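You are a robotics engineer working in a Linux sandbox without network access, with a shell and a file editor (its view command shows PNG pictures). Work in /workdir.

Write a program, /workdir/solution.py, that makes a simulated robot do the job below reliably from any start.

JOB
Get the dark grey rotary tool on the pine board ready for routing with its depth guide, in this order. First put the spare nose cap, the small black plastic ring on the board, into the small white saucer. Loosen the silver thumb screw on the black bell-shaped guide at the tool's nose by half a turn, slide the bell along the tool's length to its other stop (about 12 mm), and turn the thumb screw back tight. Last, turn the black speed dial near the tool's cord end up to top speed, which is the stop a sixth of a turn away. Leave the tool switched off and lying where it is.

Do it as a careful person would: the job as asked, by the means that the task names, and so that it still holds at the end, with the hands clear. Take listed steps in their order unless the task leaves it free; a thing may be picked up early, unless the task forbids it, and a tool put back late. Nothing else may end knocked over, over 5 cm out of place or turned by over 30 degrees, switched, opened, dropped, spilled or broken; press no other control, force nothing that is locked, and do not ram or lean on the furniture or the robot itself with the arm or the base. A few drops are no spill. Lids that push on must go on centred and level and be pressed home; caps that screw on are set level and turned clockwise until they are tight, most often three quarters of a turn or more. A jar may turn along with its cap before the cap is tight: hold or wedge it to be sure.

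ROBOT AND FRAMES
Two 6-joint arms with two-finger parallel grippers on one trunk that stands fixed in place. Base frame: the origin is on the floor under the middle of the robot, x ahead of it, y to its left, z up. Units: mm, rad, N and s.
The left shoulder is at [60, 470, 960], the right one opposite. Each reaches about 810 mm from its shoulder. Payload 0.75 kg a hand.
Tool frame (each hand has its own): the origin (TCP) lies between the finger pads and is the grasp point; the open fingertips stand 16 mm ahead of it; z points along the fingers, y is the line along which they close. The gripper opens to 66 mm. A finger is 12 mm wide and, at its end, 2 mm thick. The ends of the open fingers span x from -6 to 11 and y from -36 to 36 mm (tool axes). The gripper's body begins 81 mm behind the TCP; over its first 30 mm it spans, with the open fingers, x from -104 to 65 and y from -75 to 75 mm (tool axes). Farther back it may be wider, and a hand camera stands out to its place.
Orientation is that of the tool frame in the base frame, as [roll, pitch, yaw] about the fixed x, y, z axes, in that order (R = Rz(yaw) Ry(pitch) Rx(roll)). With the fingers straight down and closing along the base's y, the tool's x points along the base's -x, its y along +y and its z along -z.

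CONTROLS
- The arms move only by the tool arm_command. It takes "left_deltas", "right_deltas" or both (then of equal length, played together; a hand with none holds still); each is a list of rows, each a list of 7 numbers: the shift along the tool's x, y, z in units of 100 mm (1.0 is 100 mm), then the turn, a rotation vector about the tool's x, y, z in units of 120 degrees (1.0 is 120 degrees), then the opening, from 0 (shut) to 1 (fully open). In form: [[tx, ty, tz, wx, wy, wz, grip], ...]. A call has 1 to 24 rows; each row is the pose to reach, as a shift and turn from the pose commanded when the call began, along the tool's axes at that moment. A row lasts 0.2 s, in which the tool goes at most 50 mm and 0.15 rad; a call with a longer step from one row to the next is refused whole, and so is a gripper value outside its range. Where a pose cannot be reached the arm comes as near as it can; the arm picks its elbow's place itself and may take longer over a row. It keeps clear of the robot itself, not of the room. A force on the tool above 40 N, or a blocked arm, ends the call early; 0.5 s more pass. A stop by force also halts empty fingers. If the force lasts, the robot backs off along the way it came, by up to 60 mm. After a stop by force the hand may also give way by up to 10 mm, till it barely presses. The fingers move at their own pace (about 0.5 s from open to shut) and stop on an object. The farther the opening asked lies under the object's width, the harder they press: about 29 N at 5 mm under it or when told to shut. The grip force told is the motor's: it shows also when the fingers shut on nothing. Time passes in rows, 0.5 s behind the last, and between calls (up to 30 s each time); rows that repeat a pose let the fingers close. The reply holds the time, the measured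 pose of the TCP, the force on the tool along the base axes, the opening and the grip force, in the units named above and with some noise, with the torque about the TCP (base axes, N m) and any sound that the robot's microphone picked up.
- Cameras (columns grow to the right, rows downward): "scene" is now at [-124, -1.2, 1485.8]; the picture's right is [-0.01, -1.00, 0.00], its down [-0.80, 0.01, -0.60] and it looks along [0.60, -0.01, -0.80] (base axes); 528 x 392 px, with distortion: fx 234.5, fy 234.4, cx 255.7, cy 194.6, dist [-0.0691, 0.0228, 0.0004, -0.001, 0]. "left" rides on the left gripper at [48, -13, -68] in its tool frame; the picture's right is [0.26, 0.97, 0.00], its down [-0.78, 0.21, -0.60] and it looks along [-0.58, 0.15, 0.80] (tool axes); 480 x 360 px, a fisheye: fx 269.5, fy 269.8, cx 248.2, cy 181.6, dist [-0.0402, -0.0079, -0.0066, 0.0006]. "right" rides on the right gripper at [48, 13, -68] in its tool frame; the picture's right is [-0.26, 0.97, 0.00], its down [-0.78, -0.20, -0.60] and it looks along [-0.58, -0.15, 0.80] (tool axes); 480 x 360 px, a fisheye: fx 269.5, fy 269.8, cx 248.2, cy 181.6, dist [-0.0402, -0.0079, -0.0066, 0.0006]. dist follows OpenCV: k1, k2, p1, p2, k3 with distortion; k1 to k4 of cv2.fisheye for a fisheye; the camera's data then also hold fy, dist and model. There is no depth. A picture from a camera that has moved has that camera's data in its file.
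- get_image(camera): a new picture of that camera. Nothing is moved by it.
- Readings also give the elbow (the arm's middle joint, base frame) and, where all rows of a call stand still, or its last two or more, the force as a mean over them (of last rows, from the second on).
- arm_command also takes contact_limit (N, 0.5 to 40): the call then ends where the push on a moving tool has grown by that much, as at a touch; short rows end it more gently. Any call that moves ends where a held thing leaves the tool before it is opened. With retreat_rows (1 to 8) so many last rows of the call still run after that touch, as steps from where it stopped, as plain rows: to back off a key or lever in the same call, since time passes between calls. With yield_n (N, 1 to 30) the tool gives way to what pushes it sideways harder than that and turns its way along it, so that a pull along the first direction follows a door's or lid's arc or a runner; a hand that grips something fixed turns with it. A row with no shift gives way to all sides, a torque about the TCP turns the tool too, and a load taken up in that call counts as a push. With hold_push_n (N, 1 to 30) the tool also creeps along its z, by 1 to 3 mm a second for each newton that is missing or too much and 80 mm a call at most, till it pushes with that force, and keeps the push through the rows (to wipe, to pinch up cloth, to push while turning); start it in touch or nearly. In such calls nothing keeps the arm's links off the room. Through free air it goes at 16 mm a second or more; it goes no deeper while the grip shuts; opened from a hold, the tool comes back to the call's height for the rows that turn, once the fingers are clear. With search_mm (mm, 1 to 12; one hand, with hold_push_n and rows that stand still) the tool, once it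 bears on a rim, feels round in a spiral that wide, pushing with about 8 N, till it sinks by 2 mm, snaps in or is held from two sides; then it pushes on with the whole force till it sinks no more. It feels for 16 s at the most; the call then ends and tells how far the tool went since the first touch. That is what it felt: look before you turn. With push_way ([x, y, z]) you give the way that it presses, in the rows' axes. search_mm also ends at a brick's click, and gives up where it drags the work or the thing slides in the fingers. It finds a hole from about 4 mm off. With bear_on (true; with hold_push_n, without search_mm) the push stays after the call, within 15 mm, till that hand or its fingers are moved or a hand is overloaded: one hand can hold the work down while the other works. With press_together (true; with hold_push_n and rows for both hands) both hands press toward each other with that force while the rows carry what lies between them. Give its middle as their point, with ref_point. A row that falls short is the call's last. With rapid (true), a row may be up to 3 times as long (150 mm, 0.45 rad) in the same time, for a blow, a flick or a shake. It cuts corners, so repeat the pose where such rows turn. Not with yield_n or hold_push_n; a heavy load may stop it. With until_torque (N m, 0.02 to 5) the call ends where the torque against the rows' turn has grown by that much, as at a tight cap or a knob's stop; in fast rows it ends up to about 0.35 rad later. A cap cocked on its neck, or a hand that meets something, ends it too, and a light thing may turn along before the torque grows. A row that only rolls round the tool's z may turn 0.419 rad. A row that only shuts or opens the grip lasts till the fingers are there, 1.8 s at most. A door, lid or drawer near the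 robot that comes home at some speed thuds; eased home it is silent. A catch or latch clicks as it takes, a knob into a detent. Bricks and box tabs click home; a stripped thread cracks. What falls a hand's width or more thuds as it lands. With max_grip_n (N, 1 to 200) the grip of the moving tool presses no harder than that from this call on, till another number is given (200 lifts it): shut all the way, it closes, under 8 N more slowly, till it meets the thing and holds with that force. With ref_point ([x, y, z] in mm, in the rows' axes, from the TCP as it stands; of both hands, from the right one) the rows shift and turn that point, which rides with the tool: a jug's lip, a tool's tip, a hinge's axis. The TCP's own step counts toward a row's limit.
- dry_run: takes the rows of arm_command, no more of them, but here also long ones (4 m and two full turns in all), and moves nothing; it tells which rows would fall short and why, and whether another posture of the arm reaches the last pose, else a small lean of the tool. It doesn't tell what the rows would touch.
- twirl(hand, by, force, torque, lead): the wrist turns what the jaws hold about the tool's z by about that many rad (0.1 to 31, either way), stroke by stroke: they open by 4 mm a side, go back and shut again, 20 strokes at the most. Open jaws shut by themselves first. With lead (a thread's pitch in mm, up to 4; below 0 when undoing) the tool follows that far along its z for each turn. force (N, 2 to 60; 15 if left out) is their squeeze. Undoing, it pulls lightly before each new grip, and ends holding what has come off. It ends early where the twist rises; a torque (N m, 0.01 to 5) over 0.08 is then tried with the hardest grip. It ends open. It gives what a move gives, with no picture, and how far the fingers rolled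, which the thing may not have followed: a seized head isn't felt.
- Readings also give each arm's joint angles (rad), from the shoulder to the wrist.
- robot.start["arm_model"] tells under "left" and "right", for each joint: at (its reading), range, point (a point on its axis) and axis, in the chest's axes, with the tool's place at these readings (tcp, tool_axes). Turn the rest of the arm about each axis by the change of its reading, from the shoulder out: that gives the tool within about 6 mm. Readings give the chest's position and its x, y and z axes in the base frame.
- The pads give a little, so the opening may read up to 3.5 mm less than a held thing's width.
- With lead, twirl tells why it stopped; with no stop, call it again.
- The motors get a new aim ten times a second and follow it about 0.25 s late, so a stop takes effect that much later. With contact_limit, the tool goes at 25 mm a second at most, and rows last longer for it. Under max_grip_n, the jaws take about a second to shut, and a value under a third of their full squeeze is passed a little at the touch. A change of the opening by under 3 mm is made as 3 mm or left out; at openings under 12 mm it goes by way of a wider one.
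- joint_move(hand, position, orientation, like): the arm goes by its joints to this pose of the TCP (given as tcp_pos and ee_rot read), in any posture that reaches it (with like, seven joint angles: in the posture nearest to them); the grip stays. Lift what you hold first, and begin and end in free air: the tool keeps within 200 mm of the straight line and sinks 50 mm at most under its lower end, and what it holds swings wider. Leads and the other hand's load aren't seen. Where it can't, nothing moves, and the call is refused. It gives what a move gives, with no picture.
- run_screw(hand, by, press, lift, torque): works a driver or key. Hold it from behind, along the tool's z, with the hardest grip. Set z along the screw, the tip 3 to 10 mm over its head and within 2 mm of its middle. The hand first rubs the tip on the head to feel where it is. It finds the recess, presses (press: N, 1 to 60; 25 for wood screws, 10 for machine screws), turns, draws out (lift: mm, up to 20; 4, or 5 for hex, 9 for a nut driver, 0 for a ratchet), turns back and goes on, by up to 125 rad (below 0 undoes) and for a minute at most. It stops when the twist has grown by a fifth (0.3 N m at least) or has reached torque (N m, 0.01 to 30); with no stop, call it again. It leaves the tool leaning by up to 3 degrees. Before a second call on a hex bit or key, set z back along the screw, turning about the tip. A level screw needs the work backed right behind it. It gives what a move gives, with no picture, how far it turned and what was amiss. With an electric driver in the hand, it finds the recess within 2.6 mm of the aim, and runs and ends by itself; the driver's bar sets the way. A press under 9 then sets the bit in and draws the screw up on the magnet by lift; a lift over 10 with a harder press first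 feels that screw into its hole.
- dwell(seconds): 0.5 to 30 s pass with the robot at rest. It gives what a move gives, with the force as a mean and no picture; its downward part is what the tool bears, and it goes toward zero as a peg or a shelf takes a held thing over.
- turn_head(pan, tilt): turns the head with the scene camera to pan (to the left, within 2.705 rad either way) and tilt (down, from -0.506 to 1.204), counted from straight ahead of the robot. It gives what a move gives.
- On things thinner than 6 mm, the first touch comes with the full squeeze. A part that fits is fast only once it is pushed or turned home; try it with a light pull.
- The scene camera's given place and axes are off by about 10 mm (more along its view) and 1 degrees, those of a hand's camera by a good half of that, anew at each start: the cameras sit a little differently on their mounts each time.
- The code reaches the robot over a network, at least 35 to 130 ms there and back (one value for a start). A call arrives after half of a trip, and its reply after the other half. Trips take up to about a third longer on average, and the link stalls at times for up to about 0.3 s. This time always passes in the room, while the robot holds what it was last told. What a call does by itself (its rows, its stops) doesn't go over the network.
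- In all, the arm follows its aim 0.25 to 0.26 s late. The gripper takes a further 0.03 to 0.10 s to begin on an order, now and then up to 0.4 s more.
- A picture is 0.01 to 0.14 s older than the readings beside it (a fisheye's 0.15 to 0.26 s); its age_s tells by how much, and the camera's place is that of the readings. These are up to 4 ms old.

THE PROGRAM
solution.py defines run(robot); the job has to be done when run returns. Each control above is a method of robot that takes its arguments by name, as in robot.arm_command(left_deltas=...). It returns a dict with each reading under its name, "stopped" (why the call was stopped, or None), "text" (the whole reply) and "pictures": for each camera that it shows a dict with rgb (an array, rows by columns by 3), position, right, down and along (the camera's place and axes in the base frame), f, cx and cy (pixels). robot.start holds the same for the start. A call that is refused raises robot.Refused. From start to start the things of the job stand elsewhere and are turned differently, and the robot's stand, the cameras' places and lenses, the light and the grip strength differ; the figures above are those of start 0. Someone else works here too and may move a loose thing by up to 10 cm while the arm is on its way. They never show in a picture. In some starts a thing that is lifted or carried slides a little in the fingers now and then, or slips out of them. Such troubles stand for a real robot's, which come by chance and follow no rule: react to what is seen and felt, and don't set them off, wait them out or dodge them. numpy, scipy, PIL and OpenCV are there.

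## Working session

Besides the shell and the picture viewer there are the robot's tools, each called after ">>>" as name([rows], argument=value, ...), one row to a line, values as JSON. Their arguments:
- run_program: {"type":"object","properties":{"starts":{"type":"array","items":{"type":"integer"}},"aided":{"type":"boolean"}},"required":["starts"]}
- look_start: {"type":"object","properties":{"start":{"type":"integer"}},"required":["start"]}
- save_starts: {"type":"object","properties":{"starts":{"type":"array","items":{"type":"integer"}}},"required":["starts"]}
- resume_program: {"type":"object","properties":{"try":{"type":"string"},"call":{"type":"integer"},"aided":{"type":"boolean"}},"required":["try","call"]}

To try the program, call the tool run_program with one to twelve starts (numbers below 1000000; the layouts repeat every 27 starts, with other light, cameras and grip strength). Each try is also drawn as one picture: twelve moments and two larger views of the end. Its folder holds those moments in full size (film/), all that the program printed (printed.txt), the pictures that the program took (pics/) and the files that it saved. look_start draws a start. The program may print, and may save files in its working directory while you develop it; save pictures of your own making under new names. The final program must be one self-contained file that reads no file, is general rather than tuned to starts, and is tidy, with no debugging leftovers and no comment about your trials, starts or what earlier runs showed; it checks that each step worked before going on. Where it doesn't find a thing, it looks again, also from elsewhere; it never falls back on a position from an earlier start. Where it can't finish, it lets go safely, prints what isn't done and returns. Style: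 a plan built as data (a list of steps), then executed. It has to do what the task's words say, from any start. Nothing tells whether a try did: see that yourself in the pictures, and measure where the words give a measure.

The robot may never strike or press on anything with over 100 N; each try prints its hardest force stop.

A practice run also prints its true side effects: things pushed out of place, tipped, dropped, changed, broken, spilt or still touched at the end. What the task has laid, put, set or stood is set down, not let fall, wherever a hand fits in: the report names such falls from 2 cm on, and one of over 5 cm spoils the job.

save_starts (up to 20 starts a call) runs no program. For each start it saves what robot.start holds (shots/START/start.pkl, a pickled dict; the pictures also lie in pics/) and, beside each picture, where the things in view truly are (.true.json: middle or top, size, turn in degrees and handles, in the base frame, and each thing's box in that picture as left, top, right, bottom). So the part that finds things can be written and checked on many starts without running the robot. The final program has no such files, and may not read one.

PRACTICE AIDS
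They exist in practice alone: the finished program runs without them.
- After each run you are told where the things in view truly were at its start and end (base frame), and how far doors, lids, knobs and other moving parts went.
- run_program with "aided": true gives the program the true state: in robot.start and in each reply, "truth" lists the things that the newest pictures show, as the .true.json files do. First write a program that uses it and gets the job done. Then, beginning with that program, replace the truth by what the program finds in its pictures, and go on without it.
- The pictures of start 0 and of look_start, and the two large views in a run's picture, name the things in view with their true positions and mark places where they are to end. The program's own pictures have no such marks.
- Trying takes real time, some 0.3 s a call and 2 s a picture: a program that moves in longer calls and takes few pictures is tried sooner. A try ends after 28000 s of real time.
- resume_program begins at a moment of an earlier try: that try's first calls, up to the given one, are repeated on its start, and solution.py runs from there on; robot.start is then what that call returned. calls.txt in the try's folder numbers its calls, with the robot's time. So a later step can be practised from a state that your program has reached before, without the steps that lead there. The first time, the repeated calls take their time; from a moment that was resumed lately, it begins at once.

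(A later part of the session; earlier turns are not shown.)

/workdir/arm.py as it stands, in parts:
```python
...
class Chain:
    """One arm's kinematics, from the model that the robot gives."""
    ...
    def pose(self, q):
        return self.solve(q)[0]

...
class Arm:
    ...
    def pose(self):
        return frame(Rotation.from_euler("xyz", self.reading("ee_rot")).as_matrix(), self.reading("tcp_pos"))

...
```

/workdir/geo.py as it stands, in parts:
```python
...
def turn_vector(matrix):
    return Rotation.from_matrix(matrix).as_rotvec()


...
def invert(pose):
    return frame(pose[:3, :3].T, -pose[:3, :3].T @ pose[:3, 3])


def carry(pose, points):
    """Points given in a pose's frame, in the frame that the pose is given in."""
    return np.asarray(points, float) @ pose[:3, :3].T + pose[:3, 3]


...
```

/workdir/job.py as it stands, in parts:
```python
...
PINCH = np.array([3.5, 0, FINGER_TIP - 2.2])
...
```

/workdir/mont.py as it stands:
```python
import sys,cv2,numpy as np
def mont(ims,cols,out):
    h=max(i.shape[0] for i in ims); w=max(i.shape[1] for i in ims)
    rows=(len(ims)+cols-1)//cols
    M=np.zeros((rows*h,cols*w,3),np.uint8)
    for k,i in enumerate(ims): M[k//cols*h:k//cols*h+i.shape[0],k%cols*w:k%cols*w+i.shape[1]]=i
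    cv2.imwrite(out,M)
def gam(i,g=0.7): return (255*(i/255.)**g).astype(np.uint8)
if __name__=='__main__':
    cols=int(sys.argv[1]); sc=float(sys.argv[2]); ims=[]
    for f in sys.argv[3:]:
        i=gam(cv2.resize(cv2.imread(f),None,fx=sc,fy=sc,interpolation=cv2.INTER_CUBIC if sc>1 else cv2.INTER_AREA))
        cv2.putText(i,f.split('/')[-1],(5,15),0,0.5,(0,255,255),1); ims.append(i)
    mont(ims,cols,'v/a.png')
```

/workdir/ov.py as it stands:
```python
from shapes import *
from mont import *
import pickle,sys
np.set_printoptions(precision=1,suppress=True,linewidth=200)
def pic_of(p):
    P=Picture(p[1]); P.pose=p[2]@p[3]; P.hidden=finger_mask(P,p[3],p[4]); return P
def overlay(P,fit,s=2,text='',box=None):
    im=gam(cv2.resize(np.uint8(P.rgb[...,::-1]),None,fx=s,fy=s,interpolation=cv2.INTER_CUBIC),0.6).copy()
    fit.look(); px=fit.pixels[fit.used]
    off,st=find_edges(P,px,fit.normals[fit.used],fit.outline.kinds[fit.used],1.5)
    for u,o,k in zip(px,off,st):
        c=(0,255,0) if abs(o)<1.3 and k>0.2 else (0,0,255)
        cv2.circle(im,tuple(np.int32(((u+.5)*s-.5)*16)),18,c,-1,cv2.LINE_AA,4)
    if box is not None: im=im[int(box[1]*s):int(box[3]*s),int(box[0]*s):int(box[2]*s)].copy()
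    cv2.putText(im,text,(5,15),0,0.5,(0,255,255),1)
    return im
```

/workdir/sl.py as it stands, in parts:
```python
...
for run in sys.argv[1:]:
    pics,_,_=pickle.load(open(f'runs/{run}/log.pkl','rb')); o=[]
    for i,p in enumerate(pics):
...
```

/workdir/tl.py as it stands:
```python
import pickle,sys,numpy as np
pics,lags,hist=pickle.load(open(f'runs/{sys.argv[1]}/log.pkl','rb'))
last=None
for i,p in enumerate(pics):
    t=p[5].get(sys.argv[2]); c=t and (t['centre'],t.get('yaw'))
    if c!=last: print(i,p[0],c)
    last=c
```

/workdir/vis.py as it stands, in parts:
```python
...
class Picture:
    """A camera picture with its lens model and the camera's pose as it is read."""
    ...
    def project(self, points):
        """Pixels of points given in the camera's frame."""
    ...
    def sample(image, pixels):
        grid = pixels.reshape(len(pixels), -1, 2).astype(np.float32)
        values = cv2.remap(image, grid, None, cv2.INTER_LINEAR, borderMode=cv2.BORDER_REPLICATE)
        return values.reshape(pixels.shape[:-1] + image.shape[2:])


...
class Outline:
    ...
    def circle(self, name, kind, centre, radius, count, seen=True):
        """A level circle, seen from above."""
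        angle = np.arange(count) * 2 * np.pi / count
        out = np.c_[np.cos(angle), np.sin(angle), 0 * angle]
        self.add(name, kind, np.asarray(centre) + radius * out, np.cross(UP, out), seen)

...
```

>>> run_program(starts=[1,3,17,13,5,10], aided=true)

```text
start 1: the program ran to its end; ended at 32 s after 23 calls; force stops 0; side effects: none; picture: runs/019_start1/film.png
truly, at the start (base frame, mm): nose cap middle [515.0, -26.0, 786.0], turned 90.0 degrees; oil saucer middle [348.0, 194.0, 794.0], turned 69.0 degrees; depth guide thumb screw middle [460.0, 77.0, 838.0], turned to 0.0 degrees (shut 0.0, open 180.0); depth guide bell middle [460.0, 60.0, 812.0], slid to -0.0 (shut 0.0, open 12.0); rotary tool speed dial middle [460.0, 223.0, 835.0], turned to 120.0 degrees (shut 0.0, open 180.0); collet wrench middle [410.0, -37.0, 780.0], turned 99.0 degrees; rotary tool power switch middle [460.0, 189.0, 834.0], slid to 0.0 (shut 0.0, open 13.0); spiral cutting bit middle [459.0, -8.0, 780.0], turned 163.0 degrees; disc grinding stone middle [478.0, -34.0, 785.0], turned -74.0 degrees; rotary tool middle [460.0, 186.0, 805.0], turned -180.0 degrees; depth guide middle [460.0, 79.0, 808.0], turned -180.0 degrees; shaft lock button middle [460.0, 106.0, 825.0], slid to -0.0 (shut 0.0, open 3.0); pine board middle [437.0, 133.0, 769.0], turned 104.0 degrees; polishing compound block middle [690.0, 350.0, 771.0], turned 96.0 degrees; sanding block middle [690.0, 490.0, 775.0], turned 170.0 degrees
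truly, at the end (base frame, mm): nose cap middle [515.0, -26.0, 786.0], turned 90.0 degrees; oil saucer middle [380.0, 131.0, 794.0], turned 72.0 degrees; depth guide thumb screw middle [460.0, 77.0, 838.0], turned to 0.0 degrees (shut 0.0, open 180.0); depth guide bell middle [460.0, 60.0, 812.0], slid to -0.0 (shut 0.0, open 12.0); rotary tool speed dial middle [460.0, 223.0, 835.0], turned to 120.0 degrees (shut 0.0, open 180.0); rotary tool power switch middle [460.0, 189.0, 834.0], slid to -0.0 (shut 0.0, open 13.0); rotary tool middle [460.0, 186.0, 805.0], turned -180.0 degrees; pine board middle [437.0, 133.0, 769.0], turned 104.0 degrees; shaft lock button middle [460.0, 106.0, 825.0], slid to -0.0 (shut 0.0, open 3.0); depth guide middle [460.0, 79.0, 808.0], turned -180.0 degrees; spiral cutting bit middle [459.0, -8.0, 780.0], turned 163.0 degrees; collet wrench middle [410.0, -37.0, 780.0], turned 99.0 degrees; disc grinding stone middle [478.0, -34.0, 785.0], turned -74.0 degrees; wrought iron stand middle [366.0, 127.0, 379.0], turned 104.0 degrees; polishing compound block middle [690.0, 350.0, 771.0], turned 96.0 degrees
truly, parts that move: depth guide thumb screw turns from 0 (shut) to 180 (open) degrees: 0 at the start, 0 to 0 on the way, 0 at the end; depth guide bell slides from 0 (shut) to 12 (open) mm: -0 at the start, -0 to -0 on the way, -0 at the end; rotary tool speed dial turns from 0 (shut) to 180 (open) degrees: 120 at the start, 120 to 120 on the way, 120 at the end; rotary tool power switch slides from 0 (shut) to 13 (open) mm: 0 at the start, 0 to 0 on the way, -0 at the end; shaft lock button slides from 0 (shut) to 3 (open) mm: -0 at the start, -0 to -0 on the way, -0 at the end; collet nut turns from 0 (shut) to 180 (open) degrees: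 0 at the start, 0 to 0 on the way, 0 at the end
[ 424.2  315.8 1057.1] [ 343.8  -83.2 1014.7] [0.393, 1.033]
   lean left 0.0
   lean right 0.0
   lean right 3.0
   lean right 9.0
   lean right 14.0
mount [ 0.6  3.  -1.5  0.  -0.   0. ] 1.0
   lean right 16.0
   lean right 16.0
   lean right 16.0
   lean right 43.0
   lean right 43.0
   lean right 43.0

start 3: the program ran to its end; ended at 31 s after 23 calls; force stops 0; side effects: none; picture: runs/019_start3/film.png
truly, at the start (base frame, mm): nose cap middle [565.0, -76.0, 786.0], turned 90.0 degrees; oil saucer middle [439.0, -60.0, 795.0], turned 169.0 degrees; depth guide thumb screw middle [510.0, 27.0, 838.0], turned to 0.0 degrees (shut 0.0, open 180.0); depth guide bell middle [510.0, 10.0, 812.0], slid to -0.0 (shut 0.0, open 12.0); rotary tool speed dial middle [510.0, 173.0, 835.0], turned to 120.0 degrees (shut 0.0, open 180.0); rotary tool power switch middle [510.0, 139.0, 834.0], slid to 0.0 (shut 0.0, open 13.0); rotary tool middle [510.0, 136.0, 805.0], turned -180.0 degrees; depth guide middle [510.0, 29.0, 808.0], turned -180.0 degrees; pine board middle [487.0, 83.0, 769.0], turned 104.0 degrees; spiral cutting bit middle [509.0, -58.0, 780.0], turned 163.0 degrees; disc grinding stone middle [528.0, -84.0, 785.0], turned -74.0 degrees
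truly, at the end (base frame, mm): oil saucer middle [439.0, -60.0, 795.0], turned 169.0 degrees; depth guide thumb screw middle [510.0, 27.0, 838.0], turned to 0.0 degrees (shut 0.0, open 180.0); depth guide bell middle [510.0, 10.0, 812.0], slid to -0.0 (shut 0.0, open 12.0); rotary tool speed dial middle [510.0, 173.0, 835.0], turned to 120.0 degrees (shut 0.0, open 180.0); collet wrench middle [460.0, -87.0, 780.0], turned 99.0 degrees; spiral cutting bit middle [509.0, -58.0, 780.0], turned 163.0 degrees; router bit middle [510.0, 11.0, 809.0], turned -180.0 degrees; depth guide middle [510.0, 29.0, 808.0], turned -180.0 degrees; shaft lock button middle [510.0, 56.0, 825.0], slid to -0.0 (shut 0.0, open 3.0); pine board middle [487.0, 83.0, 769.0], turned 104.0 degrees; rotary tool power switch middle [510.0, 139.0, 834.0], slid to 0.0 (shut 0.0, open 13.0); rotary tool middle [510.0, 136.0, 805.0], turned -180.0 degrees; rotary tool cord middle [812.0, -59.0, 769.0]; wrought iron stand middle [416.0, 77.0, 379.0], turned 104.0 degrees; drill bit middle [750.0, -332.0, 794.0], turned 90.0 degrees
truly, parts that move: depth guide thumb screw turns from 0 (shut) to 180 (open) degrees: 0 at the start, 0 to 0 on the way, 0 at the end; depth guide bell slides from 0 (shut) to 12 (open) mm: -0 at the start, -0 to -0 on the way, -0 at the end; rotary tool speed dial turns from 0 (shut) to 180 (open) degrees: 120 at the start, 120 to 120 on the way, 120 at the end; rotary tool power switch slides from 0 (shut) to 13 (open) mm: 0 at the start, 0 to 0 on the way, 0 at the end; shaft lock button slides from 0 (shut) to 3 (open) mm: -0 at the start, -0 to -0 on the way, -0 at the end; collet nut turns from 0 (shut) to 180 (open) degrees: 0 at the start, 0 to 0 on the way,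 0 at the end
[ 270.9  104.3 1066.7] [ 263.5 -121.3 1081.1] [0.154, 0.716]
   lean left 0.0
   lean right 0.0
   lean right 4.0
   lean right 10.0
   lean right 15.0
mount [-6.6  0.6  8.6 -0.   0.  -0. ] 0.9745762711864406
   lean right 18.0
   lean right 18.0
   lean right 18.0
   lean right 0.0
   lean right 0.0
   lean right 0.0

start 17: the program ran to its end; ended at 33 s after 24 calls; force stops 1, the hardest at 40 N; side effects: none; picture: runs/019_start17/film.png
truly, at the start (base frame, mm): nose cap middle [615.0, -76.0, 786.0], turned 90.0 degrees; oil saucer middle [457.0, 109.0, 794.0], turned 130.0 degrees; depth guide bell middle [560.0, 10.0, 812.0], slid to -0.0 (shut 0.0, open 12.0); rotary tool speed dial middle [560.0, 173.0, 835.0], turned to 120.0 degrees (shut 0.0, open 180.0); rotary tool power switch middle [560.0, 139.0, 834.0], slid to 0.0 (shut 0.0, open 13.0); rotary tool middle [560.0, 136.0, 805.0], turned -180.0 degrees; pine board middle [537.0, 83.0, 769.0], turned 104.0 degrees; depth guide middle [560.0, 29.0, 808.0], turned -180.0 degrees; router bit middle [560.0, 11.0, 809.0], turned -180.0 degrees; collet wrench middle [510.0, -87.0, 780.0], turned 99.0 degrees
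truly, at the end (base frame, mm): oil saucer middle [457.0, 109.0, 794.0], turned 130.0 degrees; depth guide thumb screw middle [560.0, 27.0, 838.0], turned to 0.0 degrees (shut 0.0, open 180.0); depth guide bell middle [560.0, 10.0, 812.0], slid to -0.0 (shut 0.0, open 12.0); rotary tool speed dial middle [560.0, 173.0, 835.0], turned to 120.0 degrees (shut 0.0, open 180.0); rotary tool power switch middle [560.0, 139.0, 834.0], slid to 0.0 (shut 0.0, open 13.0); shaft lock button middle [560.0, 56.0, 825.0], slid to -0.0 (shut 0.0, open 3.0); pine board middle [537.0, 83.0, 769.0], turned 104.0 degrees; rotary tool middle [560.0, 136.0, 805.0], turned -180.0 degrees; depth guide middle [560.0, 29.0, 808.0], turned -180.0 degrees; router bit middle [560.0, 11.0, 809.0], turned -180.0 degrees; spiral cutting bit middle [559.0, -58.0, 780.0], turned 163.0 degrees; wrought iron stand middle [466.0, 77.0, 379.0], turned 104.0 degrees; polishing compound block middle [790.0, 300.0, 771.0], turned 96.0 degrees; rotary tool cord middle [862.0, -59.0, 769.0]
truly, parts that move: depth guide bell slides from 0 (shut) to 12 (open) mm: -0 at the start, -0 to -0 on the way, -0 at the end; rotary tool speed dial turns from 0 (shut) to 180 (open) degrees: 120 at the start, 120 to 120 on the way, 120 at the end; rotary tool power switch slides from 0 (shut) to 13 (open) mm: 0 at the start, 0 to 0 on the way, 0 at the end; depth guide thumb screw turns from 0 (shut) to 180 (open) degrees: 0 at the start, 0 to 0 on the way, 0 at the end; shaft lock button slides from 0 (shut) to 3 (open) mm: -0 at the start, -0 to -0 on the way, -0 at the end; collet nut turns from 0 (shut) to 180 (open) degrees: 0 at the start, 0 to 0 on the way, 0 at the end
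[374.  186.4 994.8] [ 344.2 -697.5 1035.3] [-0.297, 0.995]
   lean left 0.0
   lean right 0.0
   lean right 14.0
   lean right 21.0
   lean right 26.0
mount [ 1.1  7.  -5.3  0.   0.   0. ] 1.0
   lean right 29.0
   lean right 29.0
   lean right 29.0
   lean right 35.0
   STOPPED stopped in row 4 (right hand): the force on the tool passed its limit at 40 N (the readings are from after the stop); the commanded pose is now the measured one
   lean right 35.0
   lean right 35.0

start 13: the program ran to its end; ended at 29 s after 23 calls; force stops 0; side effects: none; picture: runs/019_start13/film.png
truly, at the start (base frame, mm): nose cap middle [565.0, -126.0, 786.0], turned 90.0 degrees; oil saucer middle [421.0, 2.0, 794.0], turned -76.0 degrees; depth guide bell middle [510.0, -40.0, 812.0], slid to -0.0 (shut 0.0, open 12.0); rotary tool speed dial middle [510.0, 123.0, 835.0], turned to 120.0 degrees (shut 0.0, open 180.0); rotary tool power switch middle [510.0, 89.0, 834.0], slid to 0.0 (shut 0.0, open 13.0); collet wrench middle [460.0, -137.0, 780.0], turned 99.0 degrees; rotary tool middle [510.0, 86.0, 805.0], turned -180.0 degrees; spiral cutting bit middle [509.0, -108.0, 780.0], turned 163.0 degrees; disc grinding stone middle [528.0, -134.0, 785.0], turned -74.0 degrees; depth guide middle [510.0, -21.0, 808.0], turned -180.0 degrees; pine board middle [487.0, 33.0, 769.0], turned 104.0 degrees
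truly, at the end (base frame, mm): nose cap middle [565.0, -126.0, 786.0], turned 90.0 degrees; oil saucer middle [421.0, 2.0, 794.0], turned -76.0 degrees; depth guide thumb screw middle [510.0, -23.0, 838.0], turned to 0.0 degrees (shut 0.0, open 180.0); depth guide bell middle [510.0, -40.0, 812.0], slid to -0.0 (shut 0.0, open 12.0); rotary tool speed dial middle [510.0, 123.0, 835.0], turned to 120.0 degrees (shut 0.0, open 180.0); depth guide middle [510.0, -21.0, 808.0], turned -180.0 degrees; pine board middle [487.0, 33.0, 769.0], turned 104.0 degrees; rotary tool power switch middle [510.0, 89.0, 834.0], slid to 0.0 (shut 0.0, open 13.0); rotary tool middle [510.0, 86.0, 805.0], turned -180.0 degrees; collet wrench middle [460.0, -137.0, 780.0], turned 99.0 degrees; spiral cutting bit middle [509.0, -108.0, 780.0], turned 163.0 degrees; disc grinding stone middle [528.0, -134.0, 785.0], turned -74.0 degrees; wrought iron stand middle [416.0, 27.0, 379.0], turned 104.0 degrees; polishing compound block middle [740.0, 250.0, 771.0], turned 96.0 degrees; rotary tool cord middle [812.0, -109.0, 769.0]
truly, parts that move: depth guide bell slides from 0 (shut) to 12 (open) mm: -0 at the start, -0 to -0 on the way, -0 at the end; rotary tool speed dial turns from 0 (shut) to 180 (open) degrees: 120 at the start, 120 to 120 on the way, 120 at the end; rotary tool power switch slides from 0 (shut) to 13 (open) mm: 0 at the start, 0 to 0 on the way, 0 at the end; depth guide thumb screw turns from 0 (shut) to 180 (open) degrees: 0 at the start, 0 to 0 on the way, 0 at the end; shaft lock button slides from 0 (shut) to 3 (open) mm: -0 at the start, -0 to -0 on the way, -0 at the end; collet nut turns from 0 (shut) to 180 (open) degrees: 0 at the start, 0 to 0 on the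 way, 0 at the end
[ 341.3   95.  1042.3] [ 370.  -195.1 1028.1] [0.183, 0.707]
   lean left 0.0
   lean right 0.0
   lean right 0.0
   lean right 3.0
   lean right 8.0
mount [-0.9  6.3 -6.1  0.   0.   0. ] 0.9435483870967742
   lean right 10.0
   lean right 10.0
   lean right 10.0
   lean right 5.0
   lean right 5.0
   lean right 5.0

start 5: the program ran to its end; ended at 32 s after 23 calls; force stops 0; side effects: none; picture: runs/019_start5/film.png
truly, at the start (base frame, mm): nose cap middle [515.0, -76.0, 786.0], turned 90.0 degrees; oil saucer middle [369.0, 29.0, 794.0], turned 174.0 degrees; depth guide bell middle [460.0, 11.0, 812.0], slid to -0.0 (shut 0.0, open 12.0); rotary tool speed dial middle [460.0, 173.0, 835.0], turned to 120.0 degrees (shut 0.0, open 180.0); rotary tool power switch middle [460.0, 139.0, 834.0], slid to 0.0 (shut 0.0, open 13.0); rotary tool middle [460.0, 136.0, 805.0], turned -180.0 degrees; pine board middle [437.0, 83.0, 769.0], turned 104.0 degrees; spiral cutting bit middle [459.0, -58.0, 780.0], turned 163.0 degrees; collet wrench middle [410.0, -87.0, 780.0], turned 99.0 degrees; disc grinding stone middle [478.0, -84.0, 785.0], turned -74.0 degrees; rotary tool plug middle [685.0, -550.0, 808.0], turned 90.0 degrees
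truly, at the end (base frame, mm): nose cap middle [515.0, -76.0, 786.0], turned 90.0 degrees; oil saucer middle [369.0, 29.0, 794.0], turned 174.0 degrees; depth guide thumb screw middle [460.0, 27.0, 838.0], turned to 0.0 degrees (shut 0.0, open 180.0); depth guide bell middle [460.0, 11.0, 812.0], slid to -0.0 (shut 0.0, open 12.0); rotary tool speed dial middle [460.0, 173.0, 835.0], turned to 120.0 degrees (shut 0.0, open 180.0); shaft lock button middle [460.0, 57.0, 825.0], slid to -0.0 (shut 0.0, open 3.0); pine board middle [437.0, 83.0, 769.0], turned 104.0 degrees; rotary tool power switch middle [460.0, 139.0, 834.0], slid to 0.0 (shut 0.0, open 13.0); rotary tool middle [460.0, 136.0, 805.0], turned -180.0 degrees; collet wrench middle [410.0, -87.0, 780.0], turned 99.0 degrees; spiral cutting bit middle [459.0, -58.0, 780.0], turned 163.0 degrees; disc grinding stone middle [478.0, -84.0, 785.0], turned -74.0 degrees; wrought iron stand middle [366.0, 77.0, 379.0], turned 104.0 degrees; rotary tool cord middle [762.0, -58.0, 769.0]; polishing compound block middle [690.0, 300.0, 771.0], turned 96.0 degrees
truly, parts that move: depth guide bell slides from 0 (shut) to 12 (open) mm: -0 at the start, -0 to -0 on the way, -0 at the end; rotary tool speed dial turns from 0 (shut) to 180 (open) degrees: 120 at the start, 120 to 120 on the way, 120 at the end; rotary tool power switch slides from 0 (shut) to 13 (open) mm: 0 at the start, 0 to 0 on the way, 0 at the end; collet nut turns from 0 (shut) to 180 (open) degrees: 0 at the start, 0 to 0 on the way, 0 at the end; shaft lock button slides from 0 (shut) to 3 (open) mm: -0 at the start, -0 to -0 on the way, -0 at the end; depth guide thumb screw turns from 0 (shut) to 180 (open) degrees: 0 at the start, 0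 to 0 on the way, 0 at the end
[328.4 132.7 995.6] [ 341.6 -701.4 1052.4] [0.044, 1.021]
   lean left 0.0
   lean right 0.0
   lean right 0.0
   lean right 0.0
   lean right 5.0
mount [ 4.4  4.1 18.1  0.   0.  -0. ] 1.0
   lean right 7.0
   lean right 7.0
   lean right 7.0
   lean right 3.0
   lean right 3.0
   lean right 3.0

start 10: the program ran to its end; ended at 30 s after 23 calls; force stops 0; side effects: none; picture: runs/019_start10/film.png
truly, at the start (base frame, mm): nose cap middle [565.0, -26.0, 786.0], turned 90.0 degrees; oil saucer middle [424.0, 107.0, 794.0], turned 174.0 degrees; depth guide thumb screw middle [510.0, 77.0, 838.0], turned to 0.0 degrees (shut 0.0, open 180.0); depth guide bell middle [510.0, 60.0, 812.0], slid to -0.0 (shut 0.0, open 12.0); rotary tool speed dial middle [510.0, 223.0, 835.0], turned to 120.0 degrees (shut 0.0, open 180.0); rotary tool power switch middle [510.0, 189.0, 834.0], slid to 0.0 (shut 0.0, open 13.0); rotary tool middle [510.0, 186.0, 805.0], turned -180.0 degrees; collet wrench middle [460.0, -37.0, 780.0], turned 99.0 degrees; shaft lock button middle [510.0, 106.0, 825.0], slid to -0.0 (shut 0.0, open 3.0); spiral cutting bit middle [509.0, -8.0, 780.0], turned 163.0 degrees; disc grinding stone middle [528.0, -34.0, 785.0], turned -74.0 degrees; pine board middle [487.0, 133.0, 769.0], turned 104.0 degrees; depth guide middle [510.0, 79.0, 808.0], turned -180.0 degrees; polishing compound block middle [740.0, 350.0, 771.0], turned 96.0 degrees; sanding block middle [740.0, 490.0, 775.0], turned 170.0 degrees
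truly, at the end (base frame, mm): nose cap middle [565.0, -26.0, 786.0], turned 90.0 degrees; oil saucer middle [424.0, 107.0, 794.0], turned 174.0 degrees; depth guide thumb screw middle [510.0, 77.0, 838.0], turned to 0.0 degrees (shut 0.0, open 180.0); depth guide bell middle [510.0, 60.0, 812.0], slid to -0.0 (shut 0.0, open 12.0); rotary tool speed dial middle [510.0, 223.0, 835.0], turned to 120.0 degrees (shut 0.0, open 180.0); shaft lock button middle [510.0, 106.0, 825.0], slid to -0.0 (shut 0.0, open 3.0); depth guide middle [510.0, 79.0, 808.0], turned -180.0 degrees; router bit middle [510.0, 61.0, 809.0], turned -180.0 degrees; pine board middle [487.0, 133.0, 769.0], turned 104.0 degrees; rotary tool power switch middle [510.0, 189.0, 834.0], slid to 0.0 (shut 0.0, open 13.0); rotary tool middle [510.0, 186.0, 805.0], turned -180.0 degrees; spiral cutting bit middle [509.0, -8.0, 780.0], turned 163.0 degrees; collet wrench middle [460.0, -37.0, 780.0], turned 99.0 degrees; disc grinding stone middle [528.0, -34.0, 785.0], turned -74.0 degrees; wrought iron stand middle [416.0, 127.0, 379.0], turned 104.0 degrees; rotary tool cord middle [812.0, -9.0, 769.0]
truly, parts that move: depth guide thumb screw turns from 0 (shut) to 180 (open) degrees: 0 at the start, 0 to 0 on the way, 0 at the end; depth guide bell slides from 0 (shut) to 12 (open) mm: -0 at the start, -0 to -0 on the way, -0 at the end; rotary tool speed dial turns from 0 (shut) to 180 (open) degrees: 120 at the start, 120 to 120 on the way, 120 at the end; rotary tool power switch slides from 0 (shut) to 13 (open) mm: 0 at the start, 0 to 0 on the way, 0 at the end; shaft lock button slides from 0 (shut) to 3 (open) mm: -0 at the start, -0 to -0 on the way, -0 at the end; collet nut turns from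 0 (shut) to 180 (open) degrees: 0 at the start, 0 to 0 on the way, 0 at the end
[ 455.2  309.3 1017.7] [341.7 -92.3 993.9] [0.272, 0.955]
   lean left 0.0
   lean right 0.0
   lean right 12.0
   lean right 19.0
   lean right 24.0
mount [  4.8   0.2 -11.2   0.    0.   -0. ] 0.9838709677419355
   lean right 26.0
   lean right 26.0
   lean right 26.0
   lean right 29.0
   lean right 29.0
   lean right 29.0
```

```bash
cd /workdir && tail -12 runs/019_start17/calls.txt | cut -c1-200; cat > h2.py <<'E'
from job import *
import sys
pics,lags,hist=pickle.load(open(f'runs/{sys.argv[1]}/log.pkl','rb'))
np.set_printoptions(precision=2)
for h in hist[-9:]: print(h[0],h[1],h[2][1][0],h[2][1][2][:3,3].round())
print(lags[-3][1][:7])
E
python3 h2.py 019_start17; python3 mont.py 3 1 runs/019_start17/film/0[789]*.png runs/019_start17/film/1*.png; ls runs/019_start17/film
```

```text
13 20.5 s arm_command
14 20.8 s get_image
15 22.5 s arm_command
16 22.6 s get_image
17 24.6 s arm_command
18 26.0 s arm_command
19 26.8 s joint_move
20 26.9 s get_image
21 31.2 s arm_command
22 31.2 s get_image
23 32.9 s arm_command
24 32.9 s get_image
arm_command 16.1 [ 0.62  0.79  0.82 -0.    1.17  0.  ] [ 570. -110.  929.]
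arm_command 18.0 [ 0.62  0.88  0.81  0.    1.   -0.  ] [591. -91. 889.]
arm_command 20.5 [ 0.62  0.96  0.79 -0.    0.89  0.  ] [608. -83. 853.]
arm_command 22.5 [ 0.62  0.99  0.81 -0.    0.83  0.  ] [608. -80. 829.]
arm_command 24.6 [ 0.62  0.94  0.63 -0.    1.08  0.  ] [606. -81. 911.]
arm_command 26.0 [0.65 0.92 0.68 0.   1.06 0.  ] [590. -63. 909.]
joint_move 26.8 [ 0.65  0.92  0.68 -0.    1.07  0.  ] [590. -64. 910.]
arm_command 31.2 [ 0.97  0.97  0.74  0.    0.83 -0.01] [450. 100. 875.]
arm_command 32.9 [ 0.97  1.    0.76  0.    0.77 -0.  ] [454. 101. 848.]
[[ 0.62  0.94  0.63 -0.    1.08  0.  ]
 [ 0.64  0.92  0.66 -0.    1.06  0.  ]
 [ 0.66  0.91  0.69 -0.    1.04  0.  ]
 [ 0.68  0.9   0.71 -0.    1.03  0.  ]
 [ 0.7   0.89  0.72 -0.    1.02  0.  ]
 [ 0.72  0.88  0.74 -0.    1.    0.  ]
 [ 0.75  0.87  0.74 -0.    0.99  0.  ]]
00_0s.png
01_9s.png
02_9s.png
03_10s.png
04_10s.png
05_16s.png
06_16s.png
07_23s.png
08_23s.png
09_31s.png
10_31s.png
11_33s.png
```

View /workdir/v/a.png

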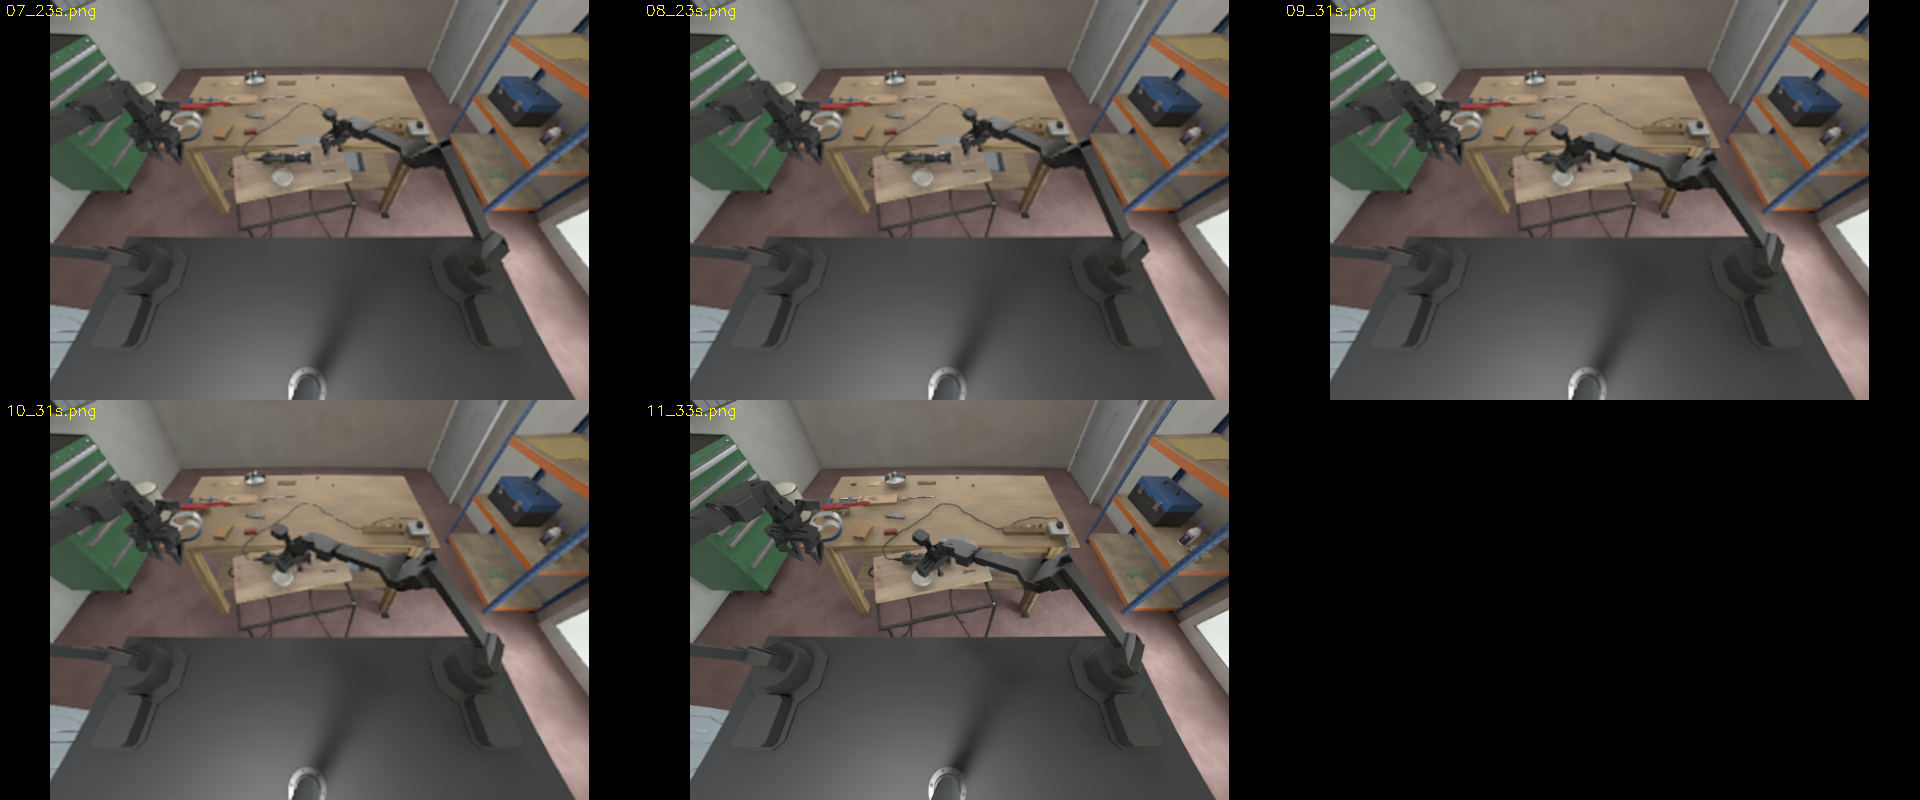

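```bash
cd /workdir && cat > o3.py <<'E'
from ov import *
ims=[]
for run,i,name,half in [('019_start1',2,'nose cap',70),('019_start1',4,'nose cap',70),('019_start17',5,'nose cap',70),('019_start5',5,'nose cap',70),('019_start3',3,'nose cap',140),('019_start3',7,'oil saucer',140),('019_start1',8,'oil saucer',140),('019_start5',6,'oil saucer',140)]:
    pics,_,_=pickle.load(open(f'runs/{run}/log.pkl','rb')); p=pics[i]; P=pic_of(p)
    c=P.project(carry(invert(P.pose),np.array(p[5][name]['centre'])))
    im=cv2.getRectSubPix(np.uint8(P.rgb[...,::-1]),(2*half,2*half),tuple(map(float,c)))
    im=gam(cv2.resize(im,(400,400),interpolation=cv2.INTER_CUBIC),0.7); cv2.putText(im,f'{run} {i}',(5,15),0,0.5,(0,255,255),1); ims.append(im)
mont(ims,4,'v/a.png')
E
python3 o3.py
```

```text
(no output)
```

View /workdir/v/a.png

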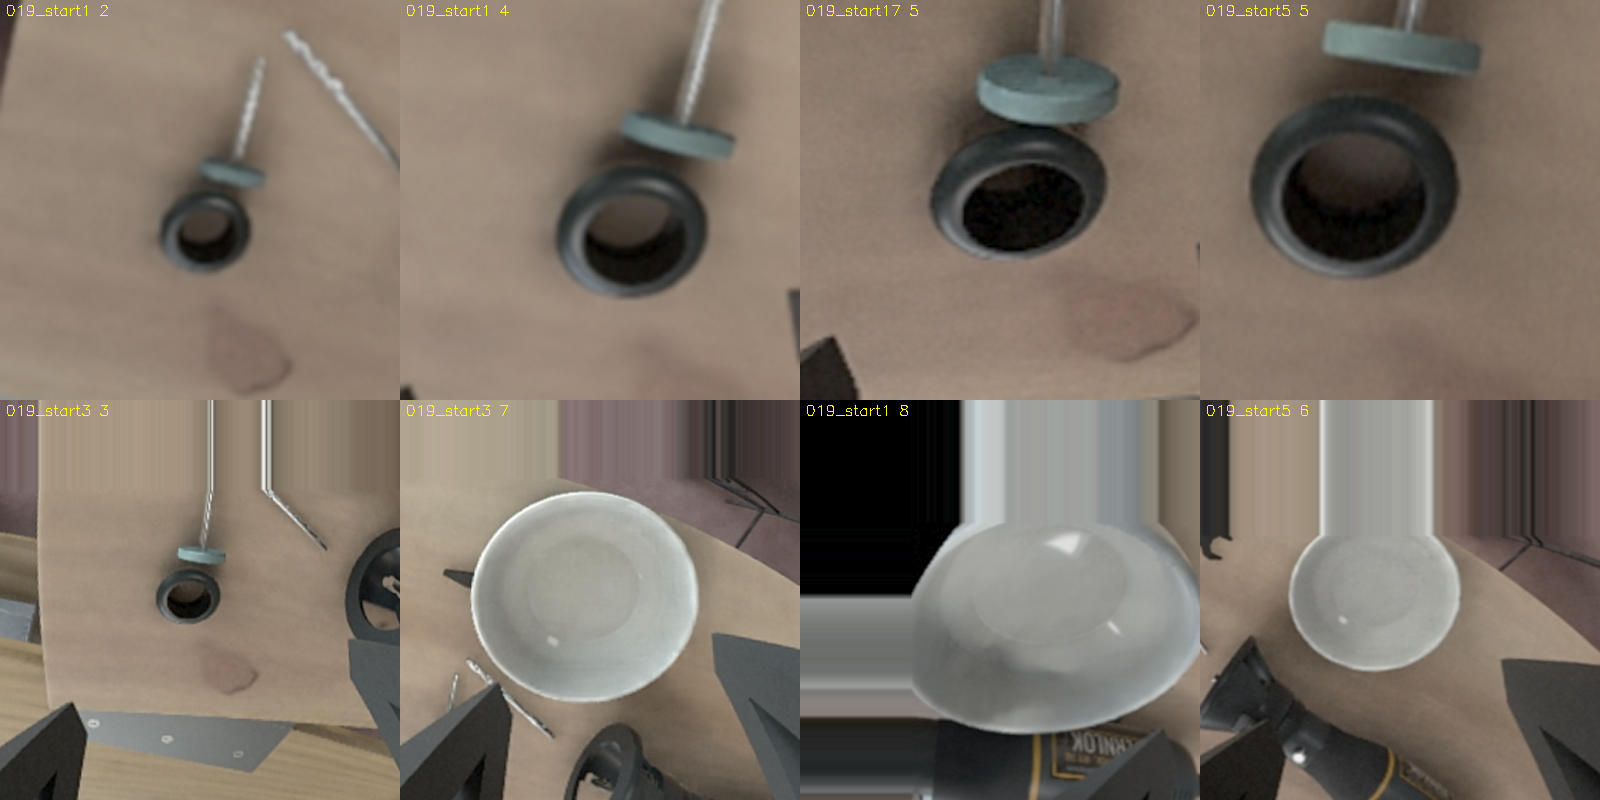

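```bash
cd /workdir && python3 tl.py 019_start1 'oil saucer' && cat > o4.py <<'E'
from ov import *
ims=[]
for run in ['019_start1','019_start3','019_start17','019_start13','019_start5','019_start10']:
    pics,_,_=pickle.load(open(f'runs/{run}/log.pkl','rb')); p=pics[0]; P=Picture(p[1])
    X,Y=np.meshgrid(np.arange(900,250,-2.),np.arange(500,-500,-2.),indexing='ij')
    px=P.project(carry(invert(P.pose),np.dstack([X,Y,0*X+790])))
    im=np.uint8(P.sample(P.rgb,px))[...,::-1].copy()
    for n in('nose cap','oil saucer','rotary tool'):
        c=p[5][n]['centre']; cv2.circle(im,(int((500-c[1])/2),int((900-c[0])/2)),1,(0,0,255),-1)
    ims.append(im)
mont(ims,3,'v/a.png'); print(p[5]['nose cap'],p[5]['oil saucer'])
E
python3 o4.py
```

```text
0 scene ([348.0, 194.0, 794.0], 69.0)
8 right ([380.0, 131.0, 794.0], 72.0)
{'name': 'nose cap', 'centre': [565.0, -26.0, 786.0], 'size': [27.0, 29.0, 14.0], 'yaw': 90.0, 'tilt': 180, 'foot_top_z': [779.0, 792.0]} {'name': 'oil saucer', 'centre': [424.0, 107.0, 794.0], 'size': [85.0, 83.0, 30.0], 'yaw': 174.0, 'tilt': 0, 'foot_top_z': [779.0, 809.0]}
```

View /workdir/v/a.png

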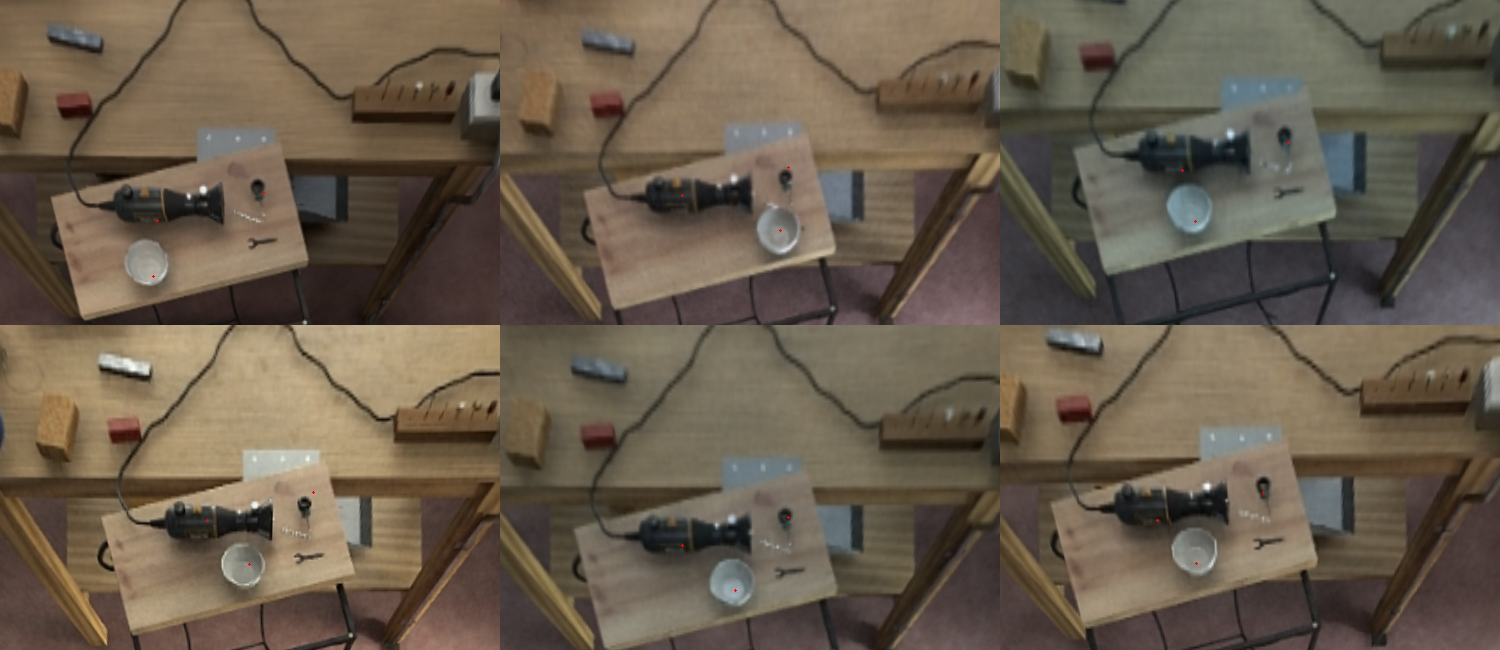

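```bash
cd /workdir && cat > o1.py <<'E'
from ov import *
pics,lags,hist=pickle.load(open(f'runs/{sys.argv[1]}/log.pkl','rb'))
ims=[]
for i in map(int,sys.argv[2:]):
    im=gam(np.uint8(pics[i][1]['rgb'])[...,::-1].copy(),0.7); cv2.putText(im,str(i),(5,15),0,0.5,(0,255,255),1); ims.append(im)
mont(ims,3,'v/a.png')
E
python3 o1.py 019_start1 1 6 7
```

```text
(no output)
```

View /workdir/v/a.png

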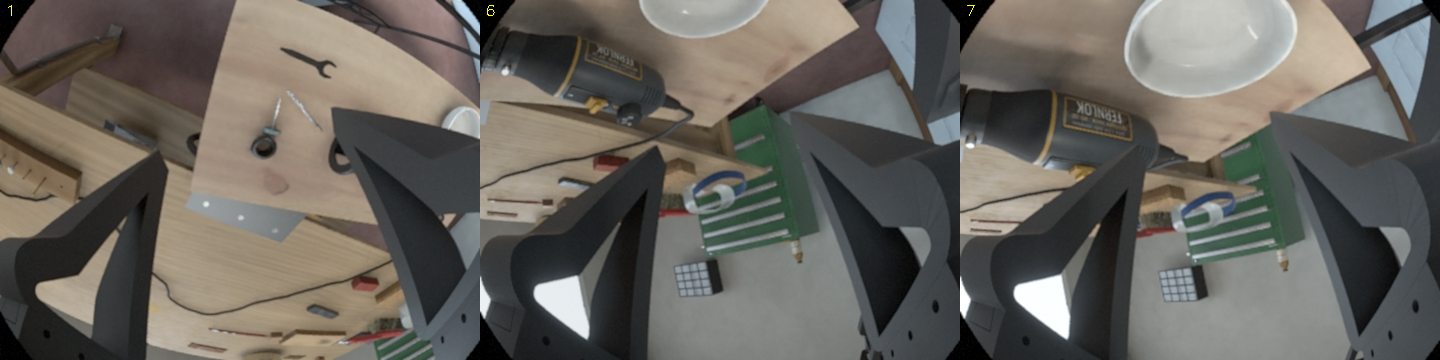

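```bash
cd /workdir && cat > h3.py <<'E'
from job import *
import sys
st=pickle.load(open('shots/0/start.pkl','rb')); C=Chain(st,'right')
for run in sys.argv[1:]:
    pics,lags,hist=pickle.load(open(f'runs/{run}/log.pkl','rb')); print(run)
    for side,path,way,aim,q in lags:
        d=path[-1][5]-path[0][5]
        if side=='right' and abs(d)>0.8:
            a,b=C.pose(path[-1]),C.pose(q)
            print('%5.2f'%d,' '.join('%4.0f'%x for x in (q-path[-1])*1000),'| yaw %4.0f'%(turn_vector(b[:3,:3]@a[:3,:3].T)[2]*1000), (carry(b,PINCH)-carry(a,PINCH)).round(1))
E
python3 h3.py 017_start0 017_start7
```

```text
017_start0
-0.92   -0  -10   19   -3   -0   -0 | yaw   -0 [-1.7 -3.2 -0.9]
 1.44   -0    3    5   -0   -3   -1 | yaw    1 [-0.8 -0.9 -3.8]
-1.39    0   -1    1    1   -7    2 | yaw   -4 [1.  0.9 1.4]
 1.45   -2    3    5    5   -6   -3 | yaw    2 [-0.2 -0.9 -4.1]
-1.43    1   -3   -2   -5    1   -0 | yaw    3 [0.2 0.6 2.6]
 1.48   -1    3    4    0   -2   -1 | yaw    1 [-0.3 -0.9 -3.5]
-1.44   -0   -1   -9   -1    9   -2 | yaw    6 [0.2 0.7 3.2]
 1.48   -0    4    3   -5   -2    4 | yaw   -2 [ 0.2 -1.  -3.3]
-1.41    1   -2   -7   -7    8    7 | yaw    0 [0.4 0.1 3.1]
 1.44   -1    3   -1   -1    0    1 | yaw   -2 [ 0.3 -0.6 -1.8]
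-1.38   -0   -2    2    0   -3    4 | yaw   -5 [0.5 0.1 0.8]
 1.41   -2    2    2    2    1   -0 | yaw   -2 [ 0.1 -1.3 -2.4]
-1.22    1   -4   -5   -5    4    7 | yaw   -3 [0.5 0.8 4.4]
 1.24    5    2   -5    7    7   -3 | yaw    4 [-3.6  2.4 -0.6]
-1.19   -2   -3   -3    2    2   -0 | yaw   -2 [ 1.4 -0.1  3.2]
 1.20    5    3   -2   -2    1    8 | yaw   -2 [-1.9  2.  -0.8]
-1.17   -0   -4   -2    4    1   -4 | yaw    3 [0.3 0.9 3.3]
 1.18    2    1    2   -2   -6    6 | yaw   -2 [-0.3  1.1 -1.1]
-1.15   -1   -4   -4    3    5   -2 | yaw    1 [0.2 0.3 3.6]
 1.18   -1    2   -6    7    7   -9 | yaw    4 [-0.5  0.2  0.2]
-1.16   -1   -3    4    6   -4   -5 | yaw    1 [0.  0.1 0.7]
 1.25    2    1    0   -7    1    1 | yaw    2 [-0.1 -0.2 -0.4]
017_start7
-0.90   -1   -3    5   -2    6   -4 | yaw    2 [-0.4 -2.5 -0.9]
 1.84   -1    2   -7   -2   -3   -6 | yaw    5 [1.4 1.2 2. ]
-1.78    1   -4   -4  -12    8    4 | yaw    4 [-0.1 -0.2  2.9]
 1.90   -1    3   -8   -0   -3  -13 | yaw    9 [1.3 1.3 1.7]
-1.80    1   -0   -9  -11   13    0 | yaw    8 [-0.2 -0.1  2. ]
 1.95   -2    3   -9   -9   -4   -5 | yaw    7 [2.4 1.2 2.3]
-1.78    0   -3   -3   -4   10   -5 | yaw    9 [-0.8 -0.2  2. ]
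 1.88   -1    4  -12    3    0  -11 | yaw    4 [1.6 1.1 1.7]
-1.82   -0   -2   -1    2    0   -2 | yaw    1 [0.4 0.4 2.3]
 1.71    1    4   -6   -8   -1   -2 | yaw    5 [0.5 1.2 0.4]
-1.68   -1    2  -12   -6   10    2 | yaw    2 [ 1.5 -0.3  2.4]
 1.66    1    5   -8    9    4   -2 | yaw   -3 [-0.8  0.9 -1.4]
-1.38   -1   -4    9    4   -5   -5 | yaw    1 [-0.1 -0.6  0.1]
 1.35    3   -3    1   10   -2   -1 | yaw    4 [-2.8  2.5  0.6]
-1.38    0   -4   -9   -4    4    3 | yaw   -1 [1.5 1.1 6.3]
 1.36    5    1    0   -1   -5    9 | yaw    1 [-2.4  3.  -0.2]
-1.39   -2   -4   11    3  -10   -6 | yaw    0 [ 1.  -0.7 -0. ]
 1.33    3   -2    6    5  -13    5 | yaw    5 [-2.5  3.2 -0.9]
-1.39   -0   -6   -5    5    2   -6 | yaw    4 [0.6 1.4 5.8]
 1.41    2    4   -4   -2   -5   -7 | yaw   11 [-0.6  2.1 -0.6]
-1.45    1   -5   10    1   -2   -3 | yaw    3 [-1.3 -0.5 -0.2]
 1.45   -0    4  -14   11    6   -9 | yaw    1 [0.  1.6 1.5]
```

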